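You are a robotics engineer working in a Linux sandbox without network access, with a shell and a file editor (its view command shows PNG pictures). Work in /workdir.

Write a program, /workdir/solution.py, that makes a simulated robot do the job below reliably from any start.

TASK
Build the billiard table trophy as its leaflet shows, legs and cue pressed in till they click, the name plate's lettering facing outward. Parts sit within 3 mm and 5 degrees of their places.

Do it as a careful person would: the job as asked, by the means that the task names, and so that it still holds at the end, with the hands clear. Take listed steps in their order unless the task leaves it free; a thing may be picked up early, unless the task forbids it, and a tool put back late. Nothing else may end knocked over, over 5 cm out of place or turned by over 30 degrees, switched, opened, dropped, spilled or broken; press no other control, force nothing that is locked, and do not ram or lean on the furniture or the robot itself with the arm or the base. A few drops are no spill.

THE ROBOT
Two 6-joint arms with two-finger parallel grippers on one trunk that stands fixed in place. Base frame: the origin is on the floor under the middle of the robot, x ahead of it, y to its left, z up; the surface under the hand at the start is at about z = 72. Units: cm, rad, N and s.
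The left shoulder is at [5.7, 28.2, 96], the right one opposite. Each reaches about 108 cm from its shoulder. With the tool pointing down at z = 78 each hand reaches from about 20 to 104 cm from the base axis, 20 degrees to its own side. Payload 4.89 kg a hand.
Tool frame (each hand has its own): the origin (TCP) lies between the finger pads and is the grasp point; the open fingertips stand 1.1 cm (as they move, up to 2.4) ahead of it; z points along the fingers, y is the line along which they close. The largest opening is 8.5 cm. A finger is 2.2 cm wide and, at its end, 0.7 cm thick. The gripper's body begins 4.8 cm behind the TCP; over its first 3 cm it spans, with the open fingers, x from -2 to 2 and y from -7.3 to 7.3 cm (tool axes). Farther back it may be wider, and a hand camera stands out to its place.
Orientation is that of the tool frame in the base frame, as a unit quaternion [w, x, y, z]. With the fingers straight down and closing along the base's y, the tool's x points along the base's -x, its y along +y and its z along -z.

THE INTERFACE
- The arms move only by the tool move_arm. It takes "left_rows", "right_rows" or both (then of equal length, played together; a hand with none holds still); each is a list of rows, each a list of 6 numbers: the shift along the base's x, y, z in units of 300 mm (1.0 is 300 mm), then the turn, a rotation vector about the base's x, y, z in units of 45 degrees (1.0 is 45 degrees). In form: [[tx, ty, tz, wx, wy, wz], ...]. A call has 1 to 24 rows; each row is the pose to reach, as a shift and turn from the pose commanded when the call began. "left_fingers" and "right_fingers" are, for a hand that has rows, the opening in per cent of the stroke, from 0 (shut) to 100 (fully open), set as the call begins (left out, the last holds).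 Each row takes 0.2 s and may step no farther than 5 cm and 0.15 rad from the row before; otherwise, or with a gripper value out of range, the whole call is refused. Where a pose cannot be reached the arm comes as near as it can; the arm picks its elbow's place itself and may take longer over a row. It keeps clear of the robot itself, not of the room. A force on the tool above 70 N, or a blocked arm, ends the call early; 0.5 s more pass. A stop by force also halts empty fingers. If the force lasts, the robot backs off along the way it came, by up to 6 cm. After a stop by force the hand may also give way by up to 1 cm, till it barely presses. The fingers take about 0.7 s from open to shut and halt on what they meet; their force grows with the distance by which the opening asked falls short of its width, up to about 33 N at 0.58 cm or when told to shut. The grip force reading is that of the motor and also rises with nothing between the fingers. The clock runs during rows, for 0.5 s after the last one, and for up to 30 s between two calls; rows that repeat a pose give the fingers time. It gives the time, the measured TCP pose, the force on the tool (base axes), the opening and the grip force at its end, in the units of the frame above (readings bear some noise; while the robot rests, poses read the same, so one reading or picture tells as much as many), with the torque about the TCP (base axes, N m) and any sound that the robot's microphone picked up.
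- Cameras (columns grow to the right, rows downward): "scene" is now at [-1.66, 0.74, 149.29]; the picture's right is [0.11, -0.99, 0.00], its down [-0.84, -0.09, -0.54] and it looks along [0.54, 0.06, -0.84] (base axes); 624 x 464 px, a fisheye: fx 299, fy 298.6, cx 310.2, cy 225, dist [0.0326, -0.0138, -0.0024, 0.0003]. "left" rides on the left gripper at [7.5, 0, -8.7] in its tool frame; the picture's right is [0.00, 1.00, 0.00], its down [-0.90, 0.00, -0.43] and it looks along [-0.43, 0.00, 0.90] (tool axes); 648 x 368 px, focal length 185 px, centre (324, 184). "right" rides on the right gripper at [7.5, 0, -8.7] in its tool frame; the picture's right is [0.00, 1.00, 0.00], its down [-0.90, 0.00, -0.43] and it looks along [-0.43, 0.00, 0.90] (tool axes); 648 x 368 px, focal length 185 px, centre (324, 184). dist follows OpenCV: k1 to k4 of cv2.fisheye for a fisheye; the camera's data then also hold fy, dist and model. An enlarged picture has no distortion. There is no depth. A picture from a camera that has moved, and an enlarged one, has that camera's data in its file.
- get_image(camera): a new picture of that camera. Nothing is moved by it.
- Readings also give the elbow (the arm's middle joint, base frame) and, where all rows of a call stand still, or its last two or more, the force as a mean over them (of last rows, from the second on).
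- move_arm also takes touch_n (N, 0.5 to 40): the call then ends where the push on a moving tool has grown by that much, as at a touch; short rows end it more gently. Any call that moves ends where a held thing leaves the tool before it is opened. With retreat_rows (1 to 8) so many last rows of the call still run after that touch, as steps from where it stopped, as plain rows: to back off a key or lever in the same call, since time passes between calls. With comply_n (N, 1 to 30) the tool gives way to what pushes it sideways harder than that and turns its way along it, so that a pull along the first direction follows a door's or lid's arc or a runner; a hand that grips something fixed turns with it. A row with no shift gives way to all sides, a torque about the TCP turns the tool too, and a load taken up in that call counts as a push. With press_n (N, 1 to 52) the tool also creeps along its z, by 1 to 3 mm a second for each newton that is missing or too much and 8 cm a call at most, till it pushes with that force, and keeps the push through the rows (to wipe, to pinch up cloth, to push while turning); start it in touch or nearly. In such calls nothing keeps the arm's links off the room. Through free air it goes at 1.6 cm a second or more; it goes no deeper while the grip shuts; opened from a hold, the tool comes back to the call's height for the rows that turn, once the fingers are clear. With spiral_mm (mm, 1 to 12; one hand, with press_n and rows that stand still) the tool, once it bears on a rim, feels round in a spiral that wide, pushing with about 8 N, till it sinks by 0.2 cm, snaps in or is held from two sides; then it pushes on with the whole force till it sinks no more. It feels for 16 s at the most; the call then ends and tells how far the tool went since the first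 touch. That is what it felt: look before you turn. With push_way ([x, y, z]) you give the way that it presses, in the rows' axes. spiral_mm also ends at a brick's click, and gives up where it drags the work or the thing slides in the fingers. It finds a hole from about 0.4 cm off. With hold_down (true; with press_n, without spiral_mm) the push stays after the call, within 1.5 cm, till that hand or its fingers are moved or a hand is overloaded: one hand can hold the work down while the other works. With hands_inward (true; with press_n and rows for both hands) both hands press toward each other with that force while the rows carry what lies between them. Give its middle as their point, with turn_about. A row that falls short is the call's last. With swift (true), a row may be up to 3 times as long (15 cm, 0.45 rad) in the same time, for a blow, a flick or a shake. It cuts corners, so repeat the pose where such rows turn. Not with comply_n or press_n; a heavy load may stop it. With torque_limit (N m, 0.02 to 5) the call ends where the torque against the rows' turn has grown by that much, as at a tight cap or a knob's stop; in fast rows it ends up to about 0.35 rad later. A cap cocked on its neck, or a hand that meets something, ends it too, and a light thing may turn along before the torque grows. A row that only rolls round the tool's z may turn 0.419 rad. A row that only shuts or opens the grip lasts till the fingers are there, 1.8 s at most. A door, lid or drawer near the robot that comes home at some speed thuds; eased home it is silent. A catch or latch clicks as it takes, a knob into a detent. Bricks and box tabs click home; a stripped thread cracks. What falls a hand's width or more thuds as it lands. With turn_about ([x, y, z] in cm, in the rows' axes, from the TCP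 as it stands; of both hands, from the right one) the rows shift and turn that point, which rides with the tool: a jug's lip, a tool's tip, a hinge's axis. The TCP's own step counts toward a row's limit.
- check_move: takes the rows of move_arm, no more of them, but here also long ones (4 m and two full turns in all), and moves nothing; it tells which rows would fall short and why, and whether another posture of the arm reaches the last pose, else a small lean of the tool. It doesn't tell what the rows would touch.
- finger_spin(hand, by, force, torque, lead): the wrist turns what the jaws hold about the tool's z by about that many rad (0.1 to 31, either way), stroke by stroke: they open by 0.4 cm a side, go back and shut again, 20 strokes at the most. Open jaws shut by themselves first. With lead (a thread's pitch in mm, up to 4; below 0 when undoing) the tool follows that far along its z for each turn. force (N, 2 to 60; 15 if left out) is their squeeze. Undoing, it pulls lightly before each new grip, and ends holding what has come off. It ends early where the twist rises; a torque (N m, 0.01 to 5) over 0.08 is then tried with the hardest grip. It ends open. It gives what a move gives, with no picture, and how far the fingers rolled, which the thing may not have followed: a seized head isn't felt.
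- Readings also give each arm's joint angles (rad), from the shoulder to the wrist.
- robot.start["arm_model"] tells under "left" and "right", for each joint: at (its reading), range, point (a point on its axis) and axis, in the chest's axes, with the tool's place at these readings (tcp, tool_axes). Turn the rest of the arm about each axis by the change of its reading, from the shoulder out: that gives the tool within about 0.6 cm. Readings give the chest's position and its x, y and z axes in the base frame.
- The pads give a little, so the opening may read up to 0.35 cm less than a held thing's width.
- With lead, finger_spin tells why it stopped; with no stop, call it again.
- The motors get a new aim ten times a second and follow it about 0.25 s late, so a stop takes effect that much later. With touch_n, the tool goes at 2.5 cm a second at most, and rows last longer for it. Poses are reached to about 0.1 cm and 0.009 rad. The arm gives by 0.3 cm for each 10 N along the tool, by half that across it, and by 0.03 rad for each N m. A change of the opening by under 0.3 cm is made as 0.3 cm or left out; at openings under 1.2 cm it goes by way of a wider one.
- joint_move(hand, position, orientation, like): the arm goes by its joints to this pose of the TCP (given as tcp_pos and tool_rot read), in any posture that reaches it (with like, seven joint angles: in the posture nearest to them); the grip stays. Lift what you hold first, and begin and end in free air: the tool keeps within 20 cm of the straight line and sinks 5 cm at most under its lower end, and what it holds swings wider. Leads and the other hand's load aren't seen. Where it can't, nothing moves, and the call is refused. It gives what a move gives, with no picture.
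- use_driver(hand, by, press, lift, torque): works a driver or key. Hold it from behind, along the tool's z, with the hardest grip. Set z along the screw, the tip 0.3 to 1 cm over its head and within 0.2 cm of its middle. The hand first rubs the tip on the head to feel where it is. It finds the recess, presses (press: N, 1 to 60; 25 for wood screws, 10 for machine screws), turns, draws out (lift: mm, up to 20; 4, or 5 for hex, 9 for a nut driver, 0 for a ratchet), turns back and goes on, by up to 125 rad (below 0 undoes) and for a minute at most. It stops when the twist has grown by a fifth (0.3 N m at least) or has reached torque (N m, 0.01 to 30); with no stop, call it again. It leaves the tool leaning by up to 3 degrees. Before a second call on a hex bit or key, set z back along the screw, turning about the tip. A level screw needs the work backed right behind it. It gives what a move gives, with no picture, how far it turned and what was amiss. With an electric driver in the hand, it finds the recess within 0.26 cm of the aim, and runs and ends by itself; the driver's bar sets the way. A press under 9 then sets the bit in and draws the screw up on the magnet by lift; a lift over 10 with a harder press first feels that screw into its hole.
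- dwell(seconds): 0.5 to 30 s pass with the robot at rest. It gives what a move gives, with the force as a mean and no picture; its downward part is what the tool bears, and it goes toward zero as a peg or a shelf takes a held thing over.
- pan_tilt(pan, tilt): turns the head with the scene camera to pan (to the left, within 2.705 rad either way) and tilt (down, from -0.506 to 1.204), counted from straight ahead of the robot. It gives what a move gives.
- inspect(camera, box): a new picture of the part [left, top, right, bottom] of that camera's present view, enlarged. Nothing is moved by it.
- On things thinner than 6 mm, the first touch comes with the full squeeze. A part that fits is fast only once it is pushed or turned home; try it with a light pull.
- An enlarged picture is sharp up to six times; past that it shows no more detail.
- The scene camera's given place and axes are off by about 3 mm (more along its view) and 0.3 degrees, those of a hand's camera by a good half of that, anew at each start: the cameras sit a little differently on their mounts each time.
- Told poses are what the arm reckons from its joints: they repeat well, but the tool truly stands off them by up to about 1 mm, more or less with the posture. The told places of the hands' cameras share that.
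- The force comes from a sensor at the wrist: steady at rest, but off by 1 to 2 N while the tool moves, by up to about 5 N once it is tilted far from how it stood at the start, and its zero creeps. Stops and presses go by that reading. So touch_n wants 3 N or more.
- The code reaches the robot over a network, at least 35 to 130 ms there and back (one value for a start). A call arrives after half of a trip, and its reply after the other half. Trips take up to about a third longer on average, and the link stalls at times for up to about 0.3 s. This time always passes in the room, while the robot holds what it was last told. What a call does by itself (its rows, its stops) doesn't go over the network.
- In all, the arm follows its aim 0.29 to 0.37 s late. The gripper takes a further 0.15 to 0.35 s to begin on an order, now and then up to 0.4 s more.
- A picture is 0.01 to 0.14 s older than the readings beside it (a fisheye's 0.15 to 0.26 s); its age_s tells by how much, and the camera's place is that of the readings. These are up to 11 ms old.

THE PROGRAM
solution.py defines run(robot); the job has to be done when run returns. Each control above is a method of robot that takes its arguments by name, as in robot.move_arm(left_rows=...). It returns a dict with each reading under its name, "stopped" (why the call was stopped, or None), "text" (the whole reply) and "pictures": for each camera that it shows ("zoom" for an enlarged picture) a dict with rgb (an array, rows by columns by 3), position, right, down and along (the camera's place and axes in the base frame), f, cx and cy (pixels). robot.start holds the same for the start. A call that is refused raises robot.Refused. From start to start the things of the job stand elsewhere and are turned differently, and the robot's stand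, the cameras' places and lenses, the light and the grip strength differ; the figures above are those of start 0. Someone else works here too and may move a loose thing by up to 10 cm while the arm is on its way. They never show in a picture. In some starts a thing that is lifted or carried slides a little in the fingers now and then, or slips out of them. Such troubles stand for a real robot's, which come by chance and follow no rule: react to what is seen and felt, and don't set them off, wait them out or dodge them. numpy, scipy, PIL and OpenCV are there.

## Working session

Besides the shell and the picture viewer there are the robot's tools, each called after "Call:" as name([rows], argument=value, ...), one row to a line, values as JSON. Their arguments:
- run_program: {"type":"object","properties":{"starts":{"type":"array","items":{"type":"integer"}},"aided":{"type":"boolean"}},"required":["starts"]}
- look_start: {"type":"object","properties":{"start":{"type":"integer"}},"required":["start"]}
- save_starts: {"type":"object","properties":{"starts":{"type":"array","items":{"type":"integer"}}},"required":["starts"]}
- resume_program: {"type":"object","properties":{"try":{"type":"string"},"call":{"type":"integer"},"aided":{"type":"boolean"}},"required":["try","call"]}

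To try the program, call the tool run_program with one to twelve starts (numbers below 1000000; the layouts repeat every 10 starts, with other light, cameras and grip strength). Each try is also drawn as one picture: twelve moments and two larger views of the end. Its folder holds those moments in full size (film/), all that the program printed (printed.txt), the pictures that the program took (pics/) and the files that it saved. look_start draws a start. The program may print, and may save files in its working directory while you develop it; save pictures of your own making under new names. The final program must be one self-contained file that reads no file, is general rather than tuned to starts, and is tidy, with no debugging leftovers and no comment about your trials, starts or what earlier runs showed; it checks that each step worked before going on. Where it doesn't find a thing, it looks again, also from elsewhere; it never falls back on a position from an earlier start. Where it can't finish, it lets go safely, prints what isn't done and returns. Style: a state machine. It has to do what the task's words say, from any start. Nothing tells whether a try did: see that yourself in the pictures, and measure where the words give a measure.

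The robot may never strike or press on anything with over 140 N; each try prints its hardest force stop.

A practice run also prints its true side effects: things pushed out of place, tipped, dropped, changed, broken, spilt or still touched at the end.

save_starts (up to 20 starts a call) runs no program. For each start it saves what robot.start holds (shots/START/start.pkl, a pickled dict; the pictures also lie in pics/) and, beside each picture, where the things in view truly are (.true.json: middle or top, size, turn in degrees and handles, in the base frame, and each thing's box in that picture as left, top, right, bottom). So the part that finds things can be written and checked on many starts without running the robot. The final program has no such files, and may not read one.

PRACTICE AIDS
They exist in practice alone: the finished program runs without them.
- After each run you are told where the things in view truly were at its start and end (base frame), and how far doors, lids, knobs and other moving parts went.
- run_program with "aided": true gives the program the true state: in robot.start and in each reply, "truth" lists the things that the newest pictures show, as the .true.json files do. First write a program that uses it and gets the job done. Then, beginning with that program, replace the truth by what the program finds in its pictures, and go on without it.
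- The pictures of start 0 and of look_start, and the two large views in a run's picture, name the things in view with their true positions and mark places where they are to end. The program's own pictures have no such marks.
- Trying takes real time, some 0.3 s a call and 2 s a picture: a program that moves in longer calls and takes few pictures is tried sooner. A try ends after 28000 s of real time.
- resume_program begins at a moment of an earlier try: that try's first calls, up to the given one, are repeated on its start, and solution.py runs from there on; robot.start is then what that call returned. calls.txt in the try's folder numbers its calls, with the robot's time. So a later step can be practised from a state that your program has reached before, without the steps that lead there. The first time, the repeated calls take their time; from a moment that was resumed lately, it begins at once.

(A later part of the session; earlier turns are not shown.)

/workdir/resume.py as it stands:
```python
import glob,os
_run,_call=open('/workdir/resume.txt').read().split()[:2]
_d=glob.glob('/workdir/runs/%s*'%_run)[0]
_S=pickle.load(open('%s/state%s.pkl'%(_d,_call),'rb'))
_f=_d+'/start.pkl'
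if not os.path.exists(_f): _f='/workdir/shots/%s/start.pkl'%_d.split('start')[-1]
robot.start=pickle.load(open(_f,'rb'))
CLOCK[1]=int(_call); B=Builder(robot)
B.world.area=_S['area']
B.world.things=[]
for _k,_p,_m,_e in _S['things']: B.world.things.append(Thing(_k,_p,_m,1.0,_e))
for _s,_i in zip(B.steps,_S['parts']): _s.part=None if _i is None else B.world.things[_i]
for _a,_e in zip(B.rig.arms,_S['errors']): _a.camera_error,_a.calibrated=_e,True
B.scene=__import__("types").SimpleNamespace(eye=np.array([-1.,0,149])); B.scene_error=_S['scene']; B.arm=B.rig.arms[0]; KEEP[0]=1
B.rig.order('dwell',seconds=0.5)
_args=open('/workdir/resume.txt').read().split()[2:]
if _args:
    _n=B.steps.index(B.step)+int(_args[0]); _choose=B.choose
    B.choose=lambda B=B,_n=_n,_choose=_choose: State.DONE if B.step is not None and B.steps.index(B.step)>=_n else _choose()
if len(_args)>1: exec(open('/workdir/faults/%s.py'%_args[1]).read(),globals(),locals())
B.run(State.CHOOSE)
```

```bash
cd /workdir; sed -n 330,720p src/i_build.py
```

```text
        places = bench_grid([self.world.area[0] + 12, (80, 45)], 4.0).reshape(-1, 3)
        room = solids_of(self.world.but(thing)).distances(places + Z).min(0)
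        fitness = np.minimum(room, thing.shape.size + 7) - 0.04 * np.linalg.norm(places - thing.middle, axis=1)
        turns = ROLLS if thing.kind in ONE_WAY_UP else LIES.get(thing.kind, [UPRIGHT])
        rests = [resting(thing.kind, turn) for turn in turns]
        return seats or [flat(*places[fitness.argmax()], yaw) @ rest for rest in rests for yaw in np.arange(8) * deg(45)]

    def aim(self, height):
        """The tool's pose that has the part so far above its place, or beside it after a failed try."""
        tool = self.place.tool(self.pick.held, height)
        across = unit(tool[:3, 1] * [1, 1, 0])
        return shifted(tool, self.step.play * np.dot(TRIES[self.tries], [np.cross(Z, across), across]))

    def height_left(self):
        """How far the held part is above where it is let go."""
        return self.step.misfit(self.arm.pose @ self.pick.held, self.place.goal)[:, 2].max() - self.place.drop

    # ---- the states

    def survey(self):
        for arm in self.rig.arms:
            if self.world.things:
                self.follow(arm, arm.parked)
            else:
                arm.move(raised(arm.pose, arm.parked[2, 3] - arm.pose[2, 3]), arm.parked)
        self.rig.order('pan_tilt', pan=HEAD_AIM[0], tilt=HEAD_AIM[1])
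        self.rig.order('dwell', seconds=0.5)
        tiles = [self.rig.enlarged('scene', box) for box in SURVEY_TILES]
        self.scene = View(merged(tiles, 1400), self.rig.bench, self.scene_error)
        if not self.world.things:
            self.world.area = bench_area(self.scene)
        if any(thing.doubted for thing in self.world.named('plinth')):
            self.find_work()
        self.world.forget_moved(self.scene, self.world.but(*self.work))
        known = list(self.world.things)  # DBG
        doubtful = self.world.discover(self.scene, self.world.area, fallen=self.fallen)
        note('  ', ' '.join('%s(%.0f %.0f %.0f)%.0f' % (t.kind[:2] + t.kind[-1], *t.middle, 100 * t.merit) for t in self.world.but(*known)))  # DBG
        KEEP[0] = 1  # DBG
        self.spots = [thing.middle for thing in doubtful if self.step and thing.kind == self.step.kind][:4]
        self.spots += self.world.sweep(self.scene.eye)
        if not self.world.named('plinth'):
            return self.failed('the plinth is not to be seen', State.SURVEY)
        return State.CHOOSE if all(arm.calibrated for arm in self.rig.arms) else State.CALIBRATE

    def calibrate(self):
        before = self.plinth.middle
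        for arm in self.rig.arms:
            views, fits = [], []
            for height, spin, tilt in ((13, -110, 0), (11, 0, 0), (9, 0, -25), (13, 110, 0)):
                self.view_from_above(arm, self.plinth.middle, height, spin, tilt)
                view = arm.look(self.plinth.points)
                fit = fit_shape(SHAPES['plinth'], self.plinth.pose, [view], [0.6, 0.6, 0.3, 0.006, 0.006, 0.02],
                                solids_of(self.world.but(self.plinth)))
                if fit.quality > 0.4:
                    views.append(view)
                    fits.append(fit)
            if len(fits) < 3 or max(gap_between(fit.pose, fits[-1].pose)[0] for fit in fits) > 1.2:
                self.world.things.remove(self.plinth)
                return self.failed('the plinth has moved', State.SURVEY)
            arm.camera_error, self.plinth.pose = camera_error(views, fits)
            arm.calibrated = self.plinth.exact = True
            note('  camera', arm.name, arm.camera_error, self.plinth.pose, np.array([f.quality for f in fits]))  # DBG
        shift = pose((self.plinth.middle - before) * [1, 1, 0])
        self.scene_error = inv(self.scene.told) @ shift @ self.scene.camera
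        for thing in self.world.but(self.plinth):
            thing.pose = shift @ thing.pose
        return State.CHOOSE

    def choose(self):
        if self.step is None:
            return State.REVIEW
        if self.step.failures > MOST_FAILURES:
            return State.DONE
        if self.plinth.doubted:
            return State.SURVEY
        for thing in self.loose():
            if thing.doubted:
                self.part = thing
                return State.STUDY
        parts = self.loose(self.step.kind)
        parts = [part for part in parts if support_level(part, [self.plinth]) > BENCH_Z] or parts
        if not parts:
            return State.SEARCH if self.spots else self.failed('not found', State.SURVEY)
        toppled = [part for part in parts if part.toppled]
        pick = self.cheapest([part for part in parts if part not in toppled], [self.goal])
        self.pick, self.aside = pick or self.cheapest(toppled, None) or self.clearing(parts), pick is None
        if self.pick is None and not all(part.hemmed for part in parts):
            for part in parts:
                part.hemmed = True
            return State.CHOOSE
        if self.pick is None:
            self.spots, self.world.things = [part.middle for part in parts], self.world.but(*parts)
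            return self.failed('no free grip', State.SEARCH)
        self.arm, self.part, self.place = self.pick.arm, self.pick.thing, None
        note('  pick', self.arm.name, self.part.kind, self.pick.tool, 'cost', self.pick.cost)  # DBG
        return self.failed(f'the {self.part.kind} has to be moved first', State.APPROACH) if self.aside else State.APPROACH

    def search(self):
        step, spot = self.step, self.spots.pop(0) * [1, 1, 0] + BENCH_Z * Z
        area = spot[:2] + [[-13], [13]]
        self.arm, tool = self.vantage(spot, area)
        self.vantages.append((self.arm, tool))
        note('  vantage', spot, self.arm.name, tool)  # DBG
        self.travel(self.arm, tool, STROKE)
        view = self.arm.look(bench_grid(area, 13).reshape(-1, 3), tiles=3)
        KEEP[0] = 0  # DBG
        seated = judged(step.kind, self.goal, [view], [0.3, 0.3, 0.5, 0.05, 0.05, 0.03], self.world.things)
        if step.kind != 'plate' and seated.merit > 0.45 and not overlaps(seated, self.world.but(*self.work)):
            KEEP[0] = 1  # DBG
            self.world.things.append(seated)
            self.part, self.tries = seated, 0
            return State.CHECK
        wanted = {step.kind for step in self.steps if step.part is None}
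        alike = next(group for group in STOCK if step.kind in group)
        self.world.forget_moved(view, self.loose(*wanted, *alike))
        self.world.discover(view, area, wanted, self.fallen)
        KEEP[0] = 1  # DBG
        return State.CHOOSE

    def study(self):
        part, views = self.part, []
        self.arm, tools = self.two_sides(part)
        for tool in tools:
            self.travel(self.arm, tool, STROKE)
            views.append(self.arm.look(part.points, 4))
        found = studied(part, views, self.world.but(part))
        note('  study', part.kind, found.pose, found.merit, 'moved', found.middle - part.middle, gap_between(found.pose, part.pose)[1])  # DBG
        if found.merit < LEAST_MERIT[part.kind] - 0.05 or self.world.clashes(found, part):
            self.world.things.remove(part)
            self.world.refuted.append(part)
            self.spots.insert(0, part.middle)
            return State.SEARCH
        part.pose, part.exact, part.doubted = found.pose, True, False
        self.world.discover(views[-1], part.middle[:2] + [[-7], [7]], SMALL_STRAYS)
        return State.CHOOSE

    def approach(self):
        pick, arm, part = self.pick, self.arm, self.part
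        if pick.stroke is None:
            self.travel(arm, self.lookout(arm, pick.backed(6), pick.opening), pick.opening)
        if pick.stroke is not None or arm.in_sight(arm.pose, part.points[::8], self.world.obstacles(part)).mean() < 0.4:
            self.view_from_above(arm, part.middle, 10)
        views = [arm.look(part.points, 1.5), arm.look(part.points, 8)]
        if not self.measure_loose(part, views[:1]):
            self.world.refuted.append(part)
            return self.missed(part, 'not where it was')
        if part.kind == 'plate':
            part.pose = read_plate(views[0], part.pose, self.world.obstacles(part))
        for other in self.world.but(part, *self.work):
            if other.solids.distances(part.points).min() < (3 if other.exact else 6) and other.shape.size < 16:
                self.measure_loose(other, views, tilted=False)
        self.aside = self.aside or part.toppled
        self.pick = self.cheapest([part], None if self.aside else [self.goal], [arm])
        if self.pick is None and pick.stroke is not None:
            self.pick = self.nudging(part, [arm])
        if self.pick is None:
            return self.failed('no free grip from here', State.CHOOSE)
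        note('  pick', self.pick.tool, 'cost', self.pick.cost, 'open', self.pick.opening, self.pick.stroke)  # DBG
        return State.GRASP if self.pick.stroke is None else State.NUDGE

    def nudge(self):
        pick, arm, part = self.pick, self.arm, self.part
        self.travel(arm, pick.backed(5), 0)
        arm.settle(pick.backed(5))
        if pick.drags:
            if arm.feel(pick.backed(-0.5)) and gap_between(arm.pose, pick.tool)[0] < 0.5:
                arm.play(arm.between(arm.pose, shifted(arm.pose, pick.stroke), 0.3), press_n=6.0, push_way=[0, 0, -1])
        elif not arm.feel(pick.tool):
            arm.feel(shifted(pick.tool, pick.stroke), 10, 0.3)
        gone = (arm.pose[:3, 3] - pick.tool[:3, 3]) * [1, 1, 0]
        note('  nudged', gone, arm.pose[2, 3] - pick.tool[2, 3], arm.reading('ft_force'))  # DBG
        clear = raised(arm.pose, 0.6) if pick.drags else shifted(arm.pose, -0.4 * gone / max(np.linalg.norm(gone), 0.4))
        arm.move(clear, shifted(clear, (pick.backed(5) - pick.tool)[:3, 3]), step=0.6)
        self.world.things.remove(part)
        self.spots = [part.middle + gone, part.middle]
        return State.SEARCH

    def grasp(self):
        trouble = self.take(self.pick)
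        if trouble:
            return self.failed(trouble, State.STUDY)
        self.spots, self.vantages, self.tries, self.step.home = [], [], 0, False
        self.arm.move(raised(self.arm.pose, 2.7), step=0.5)
        return State.TURN_OVER if self.part.toppled else State.SET_ASIDE if self.aside else State.CARRY

    def turn_over(self):
        giver, part, given = self.arm, self.part, self.pick
        self.measure_held()
        wanted = part.kind == self.step.kind
        goals = [self.goal] * wanted + self.spare_places(part) * (part.kind != 'plate' or not wanted)
        plan = best_handover(giver, part, given.held, goals, self.world.obstacles(part))
        if plan is None:
            return self.failed('cannot be passed on as it is held', State.SET_ASIDE)
        held_out, pick = plan
        note('  handover', held_out, pick.tool, pick.cost)  # DBG
        self.travel(giver, held_out)
        self.measure_held()
        pick.tool, given.tool = part.pose @ inv(pick.held), giver.pose
        if part.kind == 'plate':
            self.travel(pick.arm, pick.backed(4.5), pick.opening)
            read = read_plate(pick.arm.look(part.points, 1.5), part.pose, self.world.obstacles(part))
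            if read[:3, 2] @ part.pose[:3, 2] < 0:
                given.held = inv(giver.pose) @ read
                return self.failed('its lettering is the other way up', State.TURN_OVER)
        trouble = self.take(pick)
        if trouble:
            return self.failed(trouble, State.SET_ASIDE)
        giver.loaded = False
        giver.grip(released(giver.width))
        giver.move(given.backed(5), step=0.6)
        self.follow(giver, giver.parked)
        self.aside = not wanted or abs(pick.held[1, 2]) > 0.7
        return State.SET_ASIDE if self.aside else State.CARRY

    def carry(self):
        pick, arm, part = self.pick, self.arm, self.part
        for _ in range(4):
            part.pose = arm.pose @ pick.held
            if hidden_share(part.points[::8], carry(arm.pose, CAMERA), self.world.obstacles(part)) > 0.4:
                arm.move(within_reach(arm, raised(arm.pose, 2)), step=0.7)
        view = self.measure_held()
        if view is None:
            return self.failed('not to be made out in the hand', State.SET_ASIDE)
        if part.kind == 'plate':
            before, pick.held = pick.held, inv(arm.pose) @ read_plate(view, part.pose, self.world.obstacles(part))
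            if before[:3, 2] @ pick.held[:3, 2] < 0:
                return self.failed('its lettering is the other way up', State.TURN_OVER)
        self.place = best_place(arm, part.kind, pick.held, arm.width, [self.goal], self.world.obstacles(part))
        if self.place is None:
            return self.failed('cannot be put in as it is held', State.SET_ASIDE)
        note('  place', self.place.tool(pick.held), 'drop', self.place.drop, 'cost', self.place.cost)  # DBG
        self.travel(arm, self.place.tool(pick.held, self.step.entry + 2.5))
        return State.ALIGN

    def align(self):
        arm, height = self.arm, self.step.entry + 0.5
        for _ in range(3):
            before = self.aim(height)
            if not self.gauge():
                return self.failed('not to be made out over the work', State.SET_ASIDE)
            if change_between(self.place.held, self.pick.held) > 1.2:
                return self.failed('it has slid in the fingers', State.CARRY)
            target = self.aim(height)
            arm.move(raised(target, max(0, arm.pose[2, 3] - target[2, 3])), step=0.5)
            if not arm.feel(target, step=0.4):
                arm.settle(target)
            note('  aligned', self.step.misfit(arm.pose @ self.pick.held, self.place.goal).ravel())  # DBG
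            if change_between(before, target) < 0.4:
                break
        return State.INSERT

    def insert(self):
        arm, step = self.arm, self.step
        wanted = 0.45 if step.kind in TURNED else 0.15
        for force in (4.0, 9.0):
            arm.feel(self.aim(self.place.drop or -0.25), force)
            note('  insert', force, 'left', self.height_left(), step.misfit(arm.pose @ self.pick.held, self.place.goal).ravel(), arm.reading('ft_force'))  # DBG
            if self.height_left() < wanted:
                break
        self.gauge(swung=False)
        note('  gauged', step.misfit(arm.pose @ self.pick.held, self.place.goal).ravel())  # DBG
        if self.height_left() < wanted + 0.1:
            if step.kind == 'cue':
                step.home = arm.push(52)
            return State.RELEASE
        arm.move(raised(arm.pose, max(0.8, step.entry + 0.8 - self.height_left())), step=0.3)
        self.tries += 1
        return State.ALIGN if self.tries < len(TRIES) else self.failed('does not go in', State.SET_ASIDE)

    def release(self):
        self.part.pose, self.tries = self.place.goal, 0
        self.let_go()
        return State.CHECK

    def press(self):
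        arm, step, part = self.arm, self.step, self.part
        if part.kind == 'leg':
            width, point = 1.2, LEG_SHOULDER * Z
        elif part.kind == 'cue':
            width, point = 2.0, (part.shape.high[2] - 4.8 - tip_ahead(2.0)) * Z
        else:
            mark = step.marks[step.misfit(part.pose, self.goal)[:, 2].argmax()]
            width, point = 0.0, (0.7 * mark[0], 0.7 * mark[1], BEAM_TOP if part.kind == 'beam' else part.shape.high[2])
        spot, obstacles = carry(part.pose, point) + tip_ahead(width) * Z, self.world.obstacles(part)
        tools = [oriented(spot, yaw) for yaw in np.arange(12) * deg(30)]
        tool = max(tools, key=lambda T: obstacles.clearance(hand_balls(arm, T, width)) - 0.2 * abs(arm.posture(T).spin))
        above = raised(tool, part.points[:, 2].max() + tip_ahead(width) + 1.5 - tool[2, 3])
        self.travel(arm, above, width)
        arm.settle(above)
        if arm.feel(raised(tool, -0.8)) and abs(arm.pose[2, 3] - tool[2, 3]) < 0.6:
            snapped = arm.push(52 if part.kind in TURNED else 14)
            felt = arm.pose[2, 3] - tip_ahead(width) - carry(self.goal, point)[2]
            step.home = snapped if part.kind in TURNED else felt < 0.2
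            note('  pressed', snapped, 'felt', felt)  # DBG
        arm.move(above, step=1.0)
        self.tries += 1
        return State.CHECK

    def check(self):
        step, part, arm = self.step, self.part, self.arm
        arm.move(self.lookout(arm, raised(arm.pose, 1.5), STROKE), width=STROKE)
        for slack in (1, 2.5):
            views = [arm.look(part.points, 1.5), arm.look(np.vstack([part.points, self.plinth.points]), 0.5)]
            self.plinth.doubted = not self.measure_work(views) and self.plinth.doubted
            sigma = slack * np.array([0.2, 0.2, 0.04 if part.kind in BALLS else 0.25, 0.03, 0.03, 0.02])
            found = judged(part.kind, self.goal, views[:1], sigma, self.world.but(part))
            note('  placed', inv(self.goal) @ found.pose, 'merit', found.merit, step.misfit(found.pose, self.goal).ravel())  # DBG
            if found.merit > 0.35 or slack > 1:
                break
            self.view_from_above(arm, found.middle, 7, 0, -20)
        if found.merit < 0.3:
            return self.missed(part, 'not in its place')
        part.pose, part.exact = found.pose, True
        if part.kind == 'plate':
            part.pose = read_plate(views[0], part.pose, self.world.obstacles(part))
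        misfit = step.misfit(part.pose, self.goal)
        beside, high = np.linalg.norm(misfit[:, :2], axis=1).max(), misfit[:, 2].max()
        if step.home if part.kind in TURNED else beside < 0.3 and high < (0.35 if step.home else 0.2):
            part.pose, step.part = self.goal, part
            return State.CHOOSE
        if beside < 0.4 and high < step.entry and self.tries < 3 and part.kind not in BALLS:
            return State.PRESS
        return self.failed('sits badly', State.CHOOSE)

    def set_aside(self):
        arm, part, held = self.arm, self.part, self.pick.held
        goals = self.spare_places(part)
        place = best_place(arm, part.kind, held, arm.width, goals, self.world.obstacles(part))
        if place:
            tool = place.tool(held)
        else:
            tool = oriented(goals[0][:3, 3], yaw_and_tilt(arm.pose)[0])
            tool = raised(tool, BENCH_Z - Thing(part.kind, tool @ held).points[:, 2].min())
        self.travel(arm, raised(tool, 3))
        arm.feel(raised(tool, -1.0), step=0.3)
        part.pose = arm.pose @ held
        self.let_go()
        self.world.things.remove(part)
        self.spots = [part.middle]
        return State.SEARCH

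    def recover(self):
        arm = self.rig.mover
        self.rig.order('dwell', seconds=1.0)
        dropped, arm.loaded = arm.loaded and not arm.holding, arm.loaded and arm.holding
        arm.feel(within_reach(arm, raised(arm.pose, 2.5)), 15, 0.5)
        if dropped:
            self.part.pose = arm.pose @ self.pick.held
            state = self.missed(self.part, 'slipped out of the fingers')
            self.spots += [arm.last_hold[:3, 3]] * int(gap_between(arm.last_hold, arm.pose)[0] > 12)
            return state
        if self.arm is not None and self.arm.loaded:
            return State.SET_ASIDE if self.aside else State.CARRY
        return State.SURVEY

    def review(self):
        self.view_from_above(self.arm, self.plinth.middle + 8 * Z, 10, 0, -15)
        view = self.arm.look(np.vstack([thing.points for thing in self.work]), tiles=2)
        self.measure_work([view])
        for step in self.steps:
            part = step.part
            found = judged(part.kind, part.pose, [view], [0.1, 0.1, 0.1, 0.01, 0.01, 0.01], self.world.but(part))
            note('  review', step.name, found.merit, found.seen, step.misfit(found.pose, part.pose).ravel())  # DBG
            if found.seen > 0.5 and found.merit < 0.15:
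                step.part = None
                return self.missed(part, 'no longer in its place')
        return State.DONE

    def finish(self):
        """Sets down what is still held, takes the hands clear and tells what is left undone."""
        for arm in self.rig.arms:
            try:
                if arm.loaded:
                    arm.loaded = False
                    arm.feel(raised(arm.pose, BENCH_Z - arm.pose[2, 3]), step=0.4)
                    self.let_go()
                self.follow(arm, arm.parked)
            except (Interrupted, self.rig.robot.Refused) as trouble:
                print(f'The {arm.name} hand is not parked: {trouble}')
        missing = [step.name for step in self.steps if step.part is None]
        print('Not done: ' + ', '.join(missing) if missing else 'The trophy is built.')


def run(robot):
    if 'arm_model' not in robot.start or robot.start['time_s'] > 1: return exec(open('/workdir/resume.py').read(), globals(), locals())  # DBG
    pickle.dump(dict(robot.start), open('start.pkl', 'wb'))  # DBG
    Builder(robot).run()
```

```bash
cd /workdir; cat src/g_plan.py
```

```text
# ---------------------------------------------------------------------------- grips and paths

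TWO_WAYS = ('beam', 'middle slate')


@dataclass
class Hold:
    """Where the pads meet a part, in the part's frame."""
    point: tuple
    axis: np.ndarray
    width: float
    depth: float = 1.2          # how far at most the fingertips go past the point
    cost: float = 0.0
    leeway: float = 0.0         # how far beside the pads' middle the point may lie


@dataclass
class Pick:
    """A pose in which the hand can close on a part, and the part's pose in the hand then.

    With a stroke, the fingers are shut and push the part along that way instead, or drag it if it is thin.
    """
    arm: Arm
    thing: Thing
    tool: np.ndarray
    opening: float
    width: float
    held: np.ndarray
    cost: float
    stroke: np.ndarray = None

    @property
    def drags(self):
        return self.stroke is not None and self.thing.thin

    def backed(self, distance):
        """The tool's pose so far back on the way in: upward, but keeping the part between the fingers."""
        closing, along = self.tool[:3, 1:3].T
        return shifted(self.tool, distance * (-along if self.drags else unit(Z - closing * closing[2])))


@dataclass
class Place:
    """The pose at which the hand lets go of a part: drop above the part's goal."""
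    goal: np.ndarray
    drop: float
    cost: float
    held: np.ndarray            # the part's pose in the hand that this was planned for

    def tool(self, held, height=0.0):
        return raised(self.goal, height) @ inv(held)


def holds(thing):
    kind, shape = thing.kind, thing.shape
    up = thing.pose[2, :3]
    round_about = [flat(0, 0, 0, yaw)[:3, 0] @ thing.pose[:3, :3] for yaw in np.arange(12) * deg(15)]
    if kind in BALLS:
        return [Hold((0, 0, 0), axis, 2.2, 0.55, leeway=0.4) for axis in round_about]
    if kind in TURNED:
        stands = up[2] > 0.7
        axes = [unit(axis * [1, 1, 0]) for axis in round_about] if stands else [unit(np.cross(Z, up))]
        if kind == 'cue':
            return [Hold((0, 0, 9.0), axis, 0.95, 1.3) if stands else Hold((0, 0, 5.3), axis, 1.12) for axis in axes]
        others = [] if stands else [Hold((0, 0, 3.4), axes[0], 2.27, 1.0, 1.5), Hold((0, 0, 3.1), Z, 6.2, 0.8, 2.5, 0.45)]
        return [Hold((0, 0, 4.35), axis, 2.27, 1.0) for axis in axes] + others
    width, centre = shape.high - shape.low, shape.middle
    if kind == 'plate' and abs(up[2]) > 0.7:
        return [Hold(centre + np.sign(up[2]) * Z, X, 8.0, 1.0)]
    if kind == 'plate':
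        by_ends = [Hold(centre + z * Z, X, 8.0, cost=4 + abs(z)) for z in (0, -0.5, 0.5)]
        return [Hold(centre + x * X, Z, width[2], cost=abs(x)) for x in (0, -1.2, 1.2)] + by_ends
    if 'slate' in kind:
        return [Hold((0, y, 0.6), X, width[0], cost=0.5 * abs(y)) for y in (0, -1.5, 1.5)]
    if thing.toppled:
        thick = BEAM_TOP if kind == 'beam' else width[2]
        ways = product(both(2 * width[0] / 9), ((Y, width[1]), (Z, thick)))
        return [Hold((x, centre[1], thick / 2), axis, across) for x, (axis, across) in ways]
    return [Hold((x, centre[1], 0.9), Y, width[1], cost=0.5 * abs(x)) for x in np.arange(-2, 3) * width[0] / 9]


def hand_at(tool, width):
    points = hand_points(round(width, 1))
    return np.column_stack([carry(tool, points[:, :3]), points[:, 3]])


def hand_balls(arm, tool, width, posture=None):
    return np.vstack([hand_at(tool, width), (posture or arm.posture(tool)).links])


def released(width):
    """The opening at which the fingers are clear of a part this wide."""
    return min(width + 0.5, STROKE)


def strain(posture):
    return 0.5 * max(0, posture.stretch - 76) + 3 * max(0, abs(posture.spin) - 2.6)


def tightness(room):
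    return 5 * max(0.0, 0.6 - room)


def grips(thing):
    """Ways to close on the part: cost, pose of the tool, opening, width and the part's pose in the hand."""
    axes = np.vstack([thing.pose[:3, :3].T, -thing.pose[:3, :3].T])
    up = Z if thing.kind in BALLS + TURNED else axes[axes[:, 2].argmax()]
    floor, found = (thing.points @ up).min() + max(0, BENCH_Z - thing.points[:, 2].min()), []
    lies = thing.kind in TURNED and thing.pose[2, 2] < 0.7
    levels = {'middle slate': [(0.42, 0)], 'end slate': [(0.22, 0)], 'plate': [(-0.05, 0)], 'cue': [(0.12, 0)]}.get(
        thing.kind, [(0.22, 0)] if thing.kind in BALLS + TURNED else [(0.25, 0), (0.75, 1.5)])
    for hold in holds(thing):
        point, axis = carry(thing.pose, hold.point), thing.pose[:3, :3] @ hold.axis
        if abs(axis[2]) > 0.5:
            continue
        tip = tip_ahead(hold.width)
        raising = lies and not hold.leeway
        square = thing.kind == 'cue' or thing.kind == 'plate' and hold.axis is Z
        tilts = (0, 12, 22, 30, 38, 45, 52, 60) if raising else (0,) if square else (0, 12, 24, 36, 48)
        sideways = [(0, 0, 0, 0)]       # lean toward a finger, twist, shift along the pads, cost
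        if hold.leeway:
            sideways += [(0, 0, shift, 1.0) for shift in both(hold.leeway)]
        if thing.kind in BALLS:
            sideways += [(lean, 0, 0, 2.5) for lean in both(12)]
        elif hold.width < 2.5 and (lies or thing.kind not in TURNED):
            sideways += [(lean, 0, 0, 2.5) for lean in both(9)]
        if 'slate' in thing.kind:
            sideways += [(0, twist, 0, 0.4 * abs(twist)) for twist in (-9, -5, 5, 9)]
        for closing in (axis, -axis):
            straight = np.eye(4)
            straight[:3, 2] = unit(closing * (closing @ up) - up)
            straight[:3, 0], straight[:3, 1], straight[:3, 3] = np.cross(closing, straight[:3, 2]), closing, point
            for tilt in sorted({sign * tilt for tilt in tilts for sign in (-1, 1)}):
                for (lean, twist, shift, side_cost), (level, level_cost) in product(sideways, levels):
                    pad = pose((0.7 * np.sin(deg(tilt)) + shift, 0, hold.depth - tip))
                    tool = straight @ flat(0, 0, 0, deg(twist)) @ pose(turn=(0, deg(tilt), 0)) @ pose(turn=(deg(lean), 0, 0)) @ pad
                    corners = [(x, y, tip) for x in both(1.1) for y in both(hold.width / 2 + 1.0)]
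                    back = pose((0, 0, min(0, (floor + level - (carry(tool, corners) @ up).min()) / (tool[:3, 2] @ up))))
                    if hold.leeway and (abs(pad[0, 3]) > 0.65 or hold.depth + back[2, 3] < 0.25):
                        continue
                    held = inv(straight @ pose(turn=(0, deg(tilt), 0)) @ pad @ back) @ thing.pose
                    cost = hold.cost + side_cost + level_cost + 0.04 * abs(abs(tilt) - 45 * raising)
                    cost += 3 * (thing.kind == 'leg' and abs(unit(carry(inv(held), CAMERA) - thing.shape.middle)[2]) > 0.89)
                    for play, play_cost in ((0.9, 0), (0.45, 0.8)):
                        opening = min(hold.width + play + 0.05 * abs(twist), STROKE)
                        found.append((cost + play_cost, tool @ back, opening, hold.width, held))
    return sorted(found, key=lambda grip: grip[0])


def shows_lettering(held):
    """Whether the hand's camera is on the lettered side of a plate that is held so."""
    return carry(inv(held), CAMERA)[1] < 0


def variants(kind, goal, held):
    """The poses of the part that all count as the goal; the plate goes into its slot only with the lettering in sight."""
    if kind in BALLS:
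        ways = product(yaw_of(goal) + np.arange(8) * deg(45), deg([0, -20, 20]), (0, -0.25, 0.25))
        tools = [oriented(goal[:3, 3], yaw) @ pose((0, beside, 0), (0, tilt, 0)) for yaw, tilt, beside in ways]
        return [tool @ pose(turn=turn_of(held)) for tool in tools]
    if kind == 'plate' and goal[2, 2] > 0.7 and goal[2, 3] > BENCH_Z + 0.5 and not shows_lettering(held):
        return []
    turns = np.arange(24) * deg(15) if kind in TURNED else (0, np.pi) if kind in TWO_WAYS else (0,)
    return [goal @ flat(0, 0, 0, turn) for turn in turns]


def best_place(arm, kind, held, width, goals, obstacles):
    """The best way to set the held part down at one of the goals, or None."""
    options = []
    for goal in goals:
        for variant in variants(kind, goal, held):
            tool = variant @ inv(held)
            if -tool[2, 2] > np.cos(deg(62)) and abs(tool[2, 1]) < 0.2:
                postures = [arm.posture(raised(tool, height)) for height in (0, 5)]
                if all(posture.reached for posture in postures):
                    cost = max(map(strain, postures)) + 0.15 * abs(postures[0].spin) + 1.5 * (1 + tool[2, 2])
                    options.append((cost + np.linalg.norm(variant[:3, 3] - goal[:3, 3]), variant, tool))
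    best, opening = None, released(width)
    for cost, variant, tool in sorted(options, key=lambda option: option[0]):
        if best and best.cost <= cost:
            break
        thin = 'slate' in kind or kind == 'plate' and variant[2, 2] < 0.7
        for drop in (0.25, 0.4, 0.55, 0.7) if kind in BALLS else (0, 0.2, 0.4, 0.6) if thin else (0,):
            room = obstacles.clearance(hand_balls(arm, raised(tool, drop), opening))
            if room > 0.1:
                beside = obstacles.only(obstacles.bounds[1][:, 2] > hand_balls(arm, raised(tool, drop), width)[:, 2].min())
                room = min(beside.clearance(hand_balls(arm, raised(tool, drop + rise), opening)) for rise in (0, 2, 4))
                points = carry(raised(variant, 2.0), SHAPES[kind].points[::8])
                unseen = hidden_share(points, carry(raised(tool, 2.0), CAMERA), obstacles)
                total = cost + 2 * drop + tightness(room) + 6 * unseen
                if room > 0.1 and (best is None or total < best.cost):
                    best = Place(variant, drop, total, held)
                break
    return best


def covered(thing, others):
    """Whether one of the others lies on the thing."""
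    solids = solids_of(others)
    solids = solids.only(solids.bounds[1][:, 2] > thing.points[:, 2].min() + 0.35)
    return thing.kind not in IN_HOLDER and solids.clearance(Shape.rows(thing.points + 0.9 * Z, [0])) < -0.25


def hidden_share(points, eye, obstacles):
    return obstacles.near(points[0], 16).hide(points, eye).mean()


def best_pick(arms, thing, goals, obstacles, limit=np.inf):
    """The best way to take the part so that it can be set down at one of the goals, or None."""
    least = -0.3 if thing.hemmed else 0.03 if thing.exact else -0.2
    beside = obstacles.only(obstacles.bounds[1][:, 2] > thing.points[:, 2].min() + 0.35)
    best, places = None, {}
    for cost, tool, opening, width, held in grips(thing):
        for arm in arms:
            blame = sum(max(0, 1 - change_between(tool, miss) / 5) for miss in arm.misses)
            pick = Pick(arm, thing, tool, opening, width, held, cost + 4 * blame + 0.02 * abs(tool[1, 3] - 25 * arm.side))
            if pick.cost >= limit or blame > 1.2:
                continue
            way = [pick.backed(distance) for distance in (0, 2, 4.5)]
            postures = [arm.posture(T) for T in way]
            pick.cost += max(map(strain, postures))
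            if pick.cost >= limit or not all(posture.reached for posture in postures):
                continue
            hand = hand_balls(arm, tool, opening, postures[0])
            if obstacles.clearance(hand, 0.5) < least:
                continue
            blocking = beside.only(beside.bounds[1][:, 2] > hand[:, 2].min())
            room = min(blocking.clearance(hand_balls(arm, T, opening, posture), 0.6) for T, posture in zip(way, postures))
            pick.cost += tightness(room) + 3 * hidden_share(thing.points[::8], carry(way[1], CAMERA), beside)
            if room < least or pick.cost >= limit:
                continue
            key = (arm, width, *held_key(thing.kind, held))
            if key not in places:
                places[key] = best_place(arm, thing.kind, held, width, goals, obstacles)
            if places[key] and pick.cost + places[key].cost < limit:
                pick.cost += places[key].cost
                best, limit = pick, pick.cost
    return best


def best_handover(giver, thing, held, goals, obstacles):
    """The pose in which a toppled part is held out, and the other hand's pick, a quarter turn nearer to upright."""
    taker, kind, quarter = giver.other, thing.kind, np.pi / 2
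    roll = quarter * np.round(np.arctan2(-held[2, 1], -held[2, 2]) / quarter)
    righted = Thing(kind, raised(resting(kind, (roll - np.sign(roll) * quarter, 0, 0)), BENCH_Z))
    halfway = pose(turn=(roll - np.sign(roll) * quarter / 2, 0, 0)) @ pose(-thing.shape.middle)
    places = product((8, 13, 20, 28), (50, 42, 58), (0, -12, 12), deg([0, 180, -30, 150, 30, 210]))
    poses = [flat(x, y, BENCH_Z + height, yaw) @ halfway for height, x, y, yaw in places]

    def suits(arm, tool, width):
        posture = arm.posture(tool)
        return (tool[1, 2] * arm.side < -0.3 and posture.reached and strain(posture) < 0.5
                and obstacles.clearance(hand_balls(arm, tool, width, posture)) > 1.5)

    poses = [T for T in poses if suits(giver, T @ inv(held), giver.width)
             and obstacles.clearance(Shape.rows(Thing(kind, T).points, [0]), 4) > 3]
    giving, best, limit = hand_solids(halfway @ inv(held), released(giver.width)), None, np.inf
    for cost, tool, opening, width, taken in takewhile(lambda grip: grip[0] < limit, grips(righted)):
        pick = Pick(taker, thing, halfway @ inv(taken), opening, width, taken, cost)
        sees_face = kind != 'plate' or righted.toppled or shows_lettering(taken)
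        if (np.allclose(tool @ taken, righted.pose) and sees_face
                and all(giving.clearance(hand_at(pick.backed(distance), opening)) > 0.4 for distance in (0, 2, 4.5))):
            T = next((T for T in poses if suits(taker, T @ inv(taken), opening)), None)
            if T is not None and not righted.toppled:
                place = best_place(taker, kind, taken, width, goals, obstacles)
                cost += place.cost if place else np.inf
            if T is not None and cost < limit:
                best, limit = (T @ inv(held), pick), cost
    return best


def strokes(arms, thing, beside, area):
    """For each way in which the part can be pushed: its yaw, and for each cm of it how hemmed in the part is there."""
    def hemmed(shift):
        middle = thing.middle + shift
        above = np.array([(*middle + height * Z, radius) for height, radius in ((7, 5.5), (13, 8))])
        stretch = min(arm.posture(oriented(middle + 2 * Z, 0)).stretch for arm in arms)
        return 0.3 * max(0, stretch - 77) - beside.clearance(above, 3.0)

    body = np.vstack([thing.points, thing.points + 0.9 * Z])
    walls = [yaw_of(T) for T in beside.near(thing.middle, thing.shape.size + 2).poses] + list(deg([0, 30, 60]))
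    for yaw in np.add.outer(np.unique(np.round(np.mod(walls, np.pi / 2), 2)), np.arange(4) * np.pi / 2).ravel():
        rooms, costs = [], []
        for shift in np.arange(17)[:, None] * flat(0, 0, 0, yaw)[:3, 0]:
            rooms.append(beside.clearance(Shape.rows(body + shift, [0]), 3.0))
            if rooms[-1] < min(rooms[0], 0) - 0.15 or np.any(((thing.points + shift)[:, :2] < area[0] + 4) & (shift[:2] < 0)):
                break
            costs.append(hemmed(shift) - rooms[-1] + 0.1 * len(costs))
        yield yaw, np.array(costs) - costs[0]


def lowest_tip(tool):
    """The middle of the lowest edge or face of the shut fingers."""
    points = carry(tool, hand_shapes(0.0)[0].points)
    return points[points[:, 2] < points[:, 2].min() + 0.01].mean(0)


def behind(thing, tool, way, side):
    """The tool's pose, shifted so that the shut fingers stand just behind the part, and the cost of pushing from there."""
    fingers = hand_shapes(0.0)[0].points
    tool = shifted(tool, side * np.cross(Z, way) + (thing.points[:, 2].min() + 0.3 - lowest_tip(tool)[2]) * Z)
    while thing.solids.clearance(Shape.rows(carry(tool, fingers), [0])) < -0.1:
        tool = shifted(tool, -0.3 * way)
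    tips = carry(tool, fingers[fingers[:, 2] > tip_ahead(0.0) - 1])
    cost = 0.5 * max(0, (tips @ way).max() - (thing.points @ way).min())        # beside the part, the fingers wedge it
    while thing.solids.clearance(Shape.rows(carry(tool, fingers), [0])) < 0.35:
        tool = shifted(tool, -0.3 * way)
    return tool, cost


def on_top(thing, tool, way, side):
    """The tool's pose, shifted so that the shut fingers rest on the leading half of a thin part, to drag it."""
    ahead = thing.points @ way
    spot = thing.middle + (0.4 + side / 2) * (thing.points[ahead > ahead.max() - 0.3].mean(0) - thing.middle)
    spot[2] = thing.points[:, 2].max()
    return shifted(tool, spot - lowest_tip(tool)), 0.0


def best_nudge(arms, thing, obstacles, area):
    """The best way to slide a hemmed-in part along to where there is room round it, or None."""
    def free(arm, tool):
        return arm.posture(tool).reached and beside.clearance(hand_balls(arm, tool, 0.0), 0.3) > 0.15

    def supported(tool):
        return not thing.thin or obstacles.clearance(Shape.rows(lowest_tip(tool)[None] - 0.8 * Z, [0])) < -0.25

    best, limit = None, 1.0 if thing.hemmed else -0.2
    beside = obstacles.only(obstacles.bounds[1][:, 2] > thing.points[:, 2].min() + 0.35)
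    ways = sorted(strokes(arms, thing, beside, area), key=lambda way: way[1].min())
    tilts = (0, -20, 20, -38, 38) + both(55) * thing.thin
    for (yaw, costs), tilt, spin, side, arm in product(ways, tilts, np.arange(8) * deg(45), (0, -0.7, 0.7), arms):
        way, cost = flat(0, 0, 0, yaw)[:3, 0], 0.02 * abs(tilt) + 0.3 * abs(np.sin(2 * spin)) + 0.1 * abs(side)
        if costs.min() + cost >= limit:
            continue
        tool = oriented(thing.middle, yaw + spin) @ pose(turn=(0, deg(tilt), 0)) @ pose(-tip_ahead(0.0) * Z)
        if not arm.posture(tool).reached:
            continue
        tool, awkward = (on_top if thing.thin else behind)(thing, tool, way, side)
        pick = Pick(arm, thing, tool, 0.0, 0.0, np.eye(4), cost + awkward, way)
        if all(free(arm, pick.backed(distance)) for distance in (5, 2.5)):
            path = (shifted(tool, length * way) for length in range(costs.argmin() + 1))
            count = len(list(takewhile(lambda T: supported(T) and free(arm, T), path)))
            if count > 2 and pick.cost + costs[2:count].min() < limit:
                pick.cost, pick.stroke = pick.cost + costs[2:count].min(), (2.3 + costs[2:count].argmin()) * way
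                best, limit = pick, pick.cost
    return best


def held_key(kind, held):
    """What tells one way of holding from another, leaving out turns that the part does not show."""
    return np.round(held[:3, 3:] if kind in BALLS else held[:3, 2:] if kind in TURNED else held[:3], 1).ravel()


def within_reach(arm, T):
    """The pose, drawn toward the shoulder as far as is needed."""
    for _ in range(40):
        if arm.posture(T).stretch < UPPER_ARM + FOREARM - 1.5:
            break
        T = shifted(T, unit((arm.shoulder - T[:3, 3]) * [1, 1, 0]))
    return T


def room_for(arm, T, load, obstacles):
    """The room round the arm and its load (balls in the tool's frame); over the bench, some is kept for things not known."""
    posture = arm.posture(T)
    balls = np.vstack([np.column_stack([carry(T, load[:, :3]), load[:, 3]]), posture.links])
    return obstacles.clearance(balls), (balls[:, 2] - balls[:, 3]).min() - BENCH_Z - 2.4, 20 * (UPPER_ARM + FOREARM - 0.3 - posture.stretch)


def route(arm, start, goal, load, obstacles):
    """Corners of a low, free path for the arm and its load, and what room it lacks."""
    def room(T):
        return min(room_for(arm, T, load, obstacles))

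    def lack(corners, worst):
        most = 0.0
        for A, B in zip([start] + corners, corners):
            for T in arm.between(A, B, 2.0, 0.2):
                wanted = min([1.8] + [free - 0.15 + 0.25 * change_between(T, end) for end, free in ends])
                most = max(most, wanted - room(T))
                if most >= worst:
                    return most
        return most

    ends = [(start, room(start)), (goal, room(goal))]
    low, best = min(start[2, 3], goal[2, 3]), ([goal], np.inf)
    for rise, pull in sorted(product(range(0, 33, 3), (0, 10, 22)), key=lambda way: way[0] + 0.8 * way[1]):
        up, over = (within_reach(arm, raised(T, low + rise - T[2, 3])) if T[2, 3] < low + rise - 0.5 else None for T in (start, goal))
        corners = [up, over, goal]
        if pull:
            way = arm.between(start if up is None else up, goal if over is None else over, 2.0)
            corners.insert(1, shifted(way[len(way) // 2], -pull * X))
        corners = [corner for corner in corners if corner is not None]
        lacking = lack(corners, best[1])
        if lacking < best[1]:
            best = corners, lacking
        if lacking <= 0:
            break
    return best
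```

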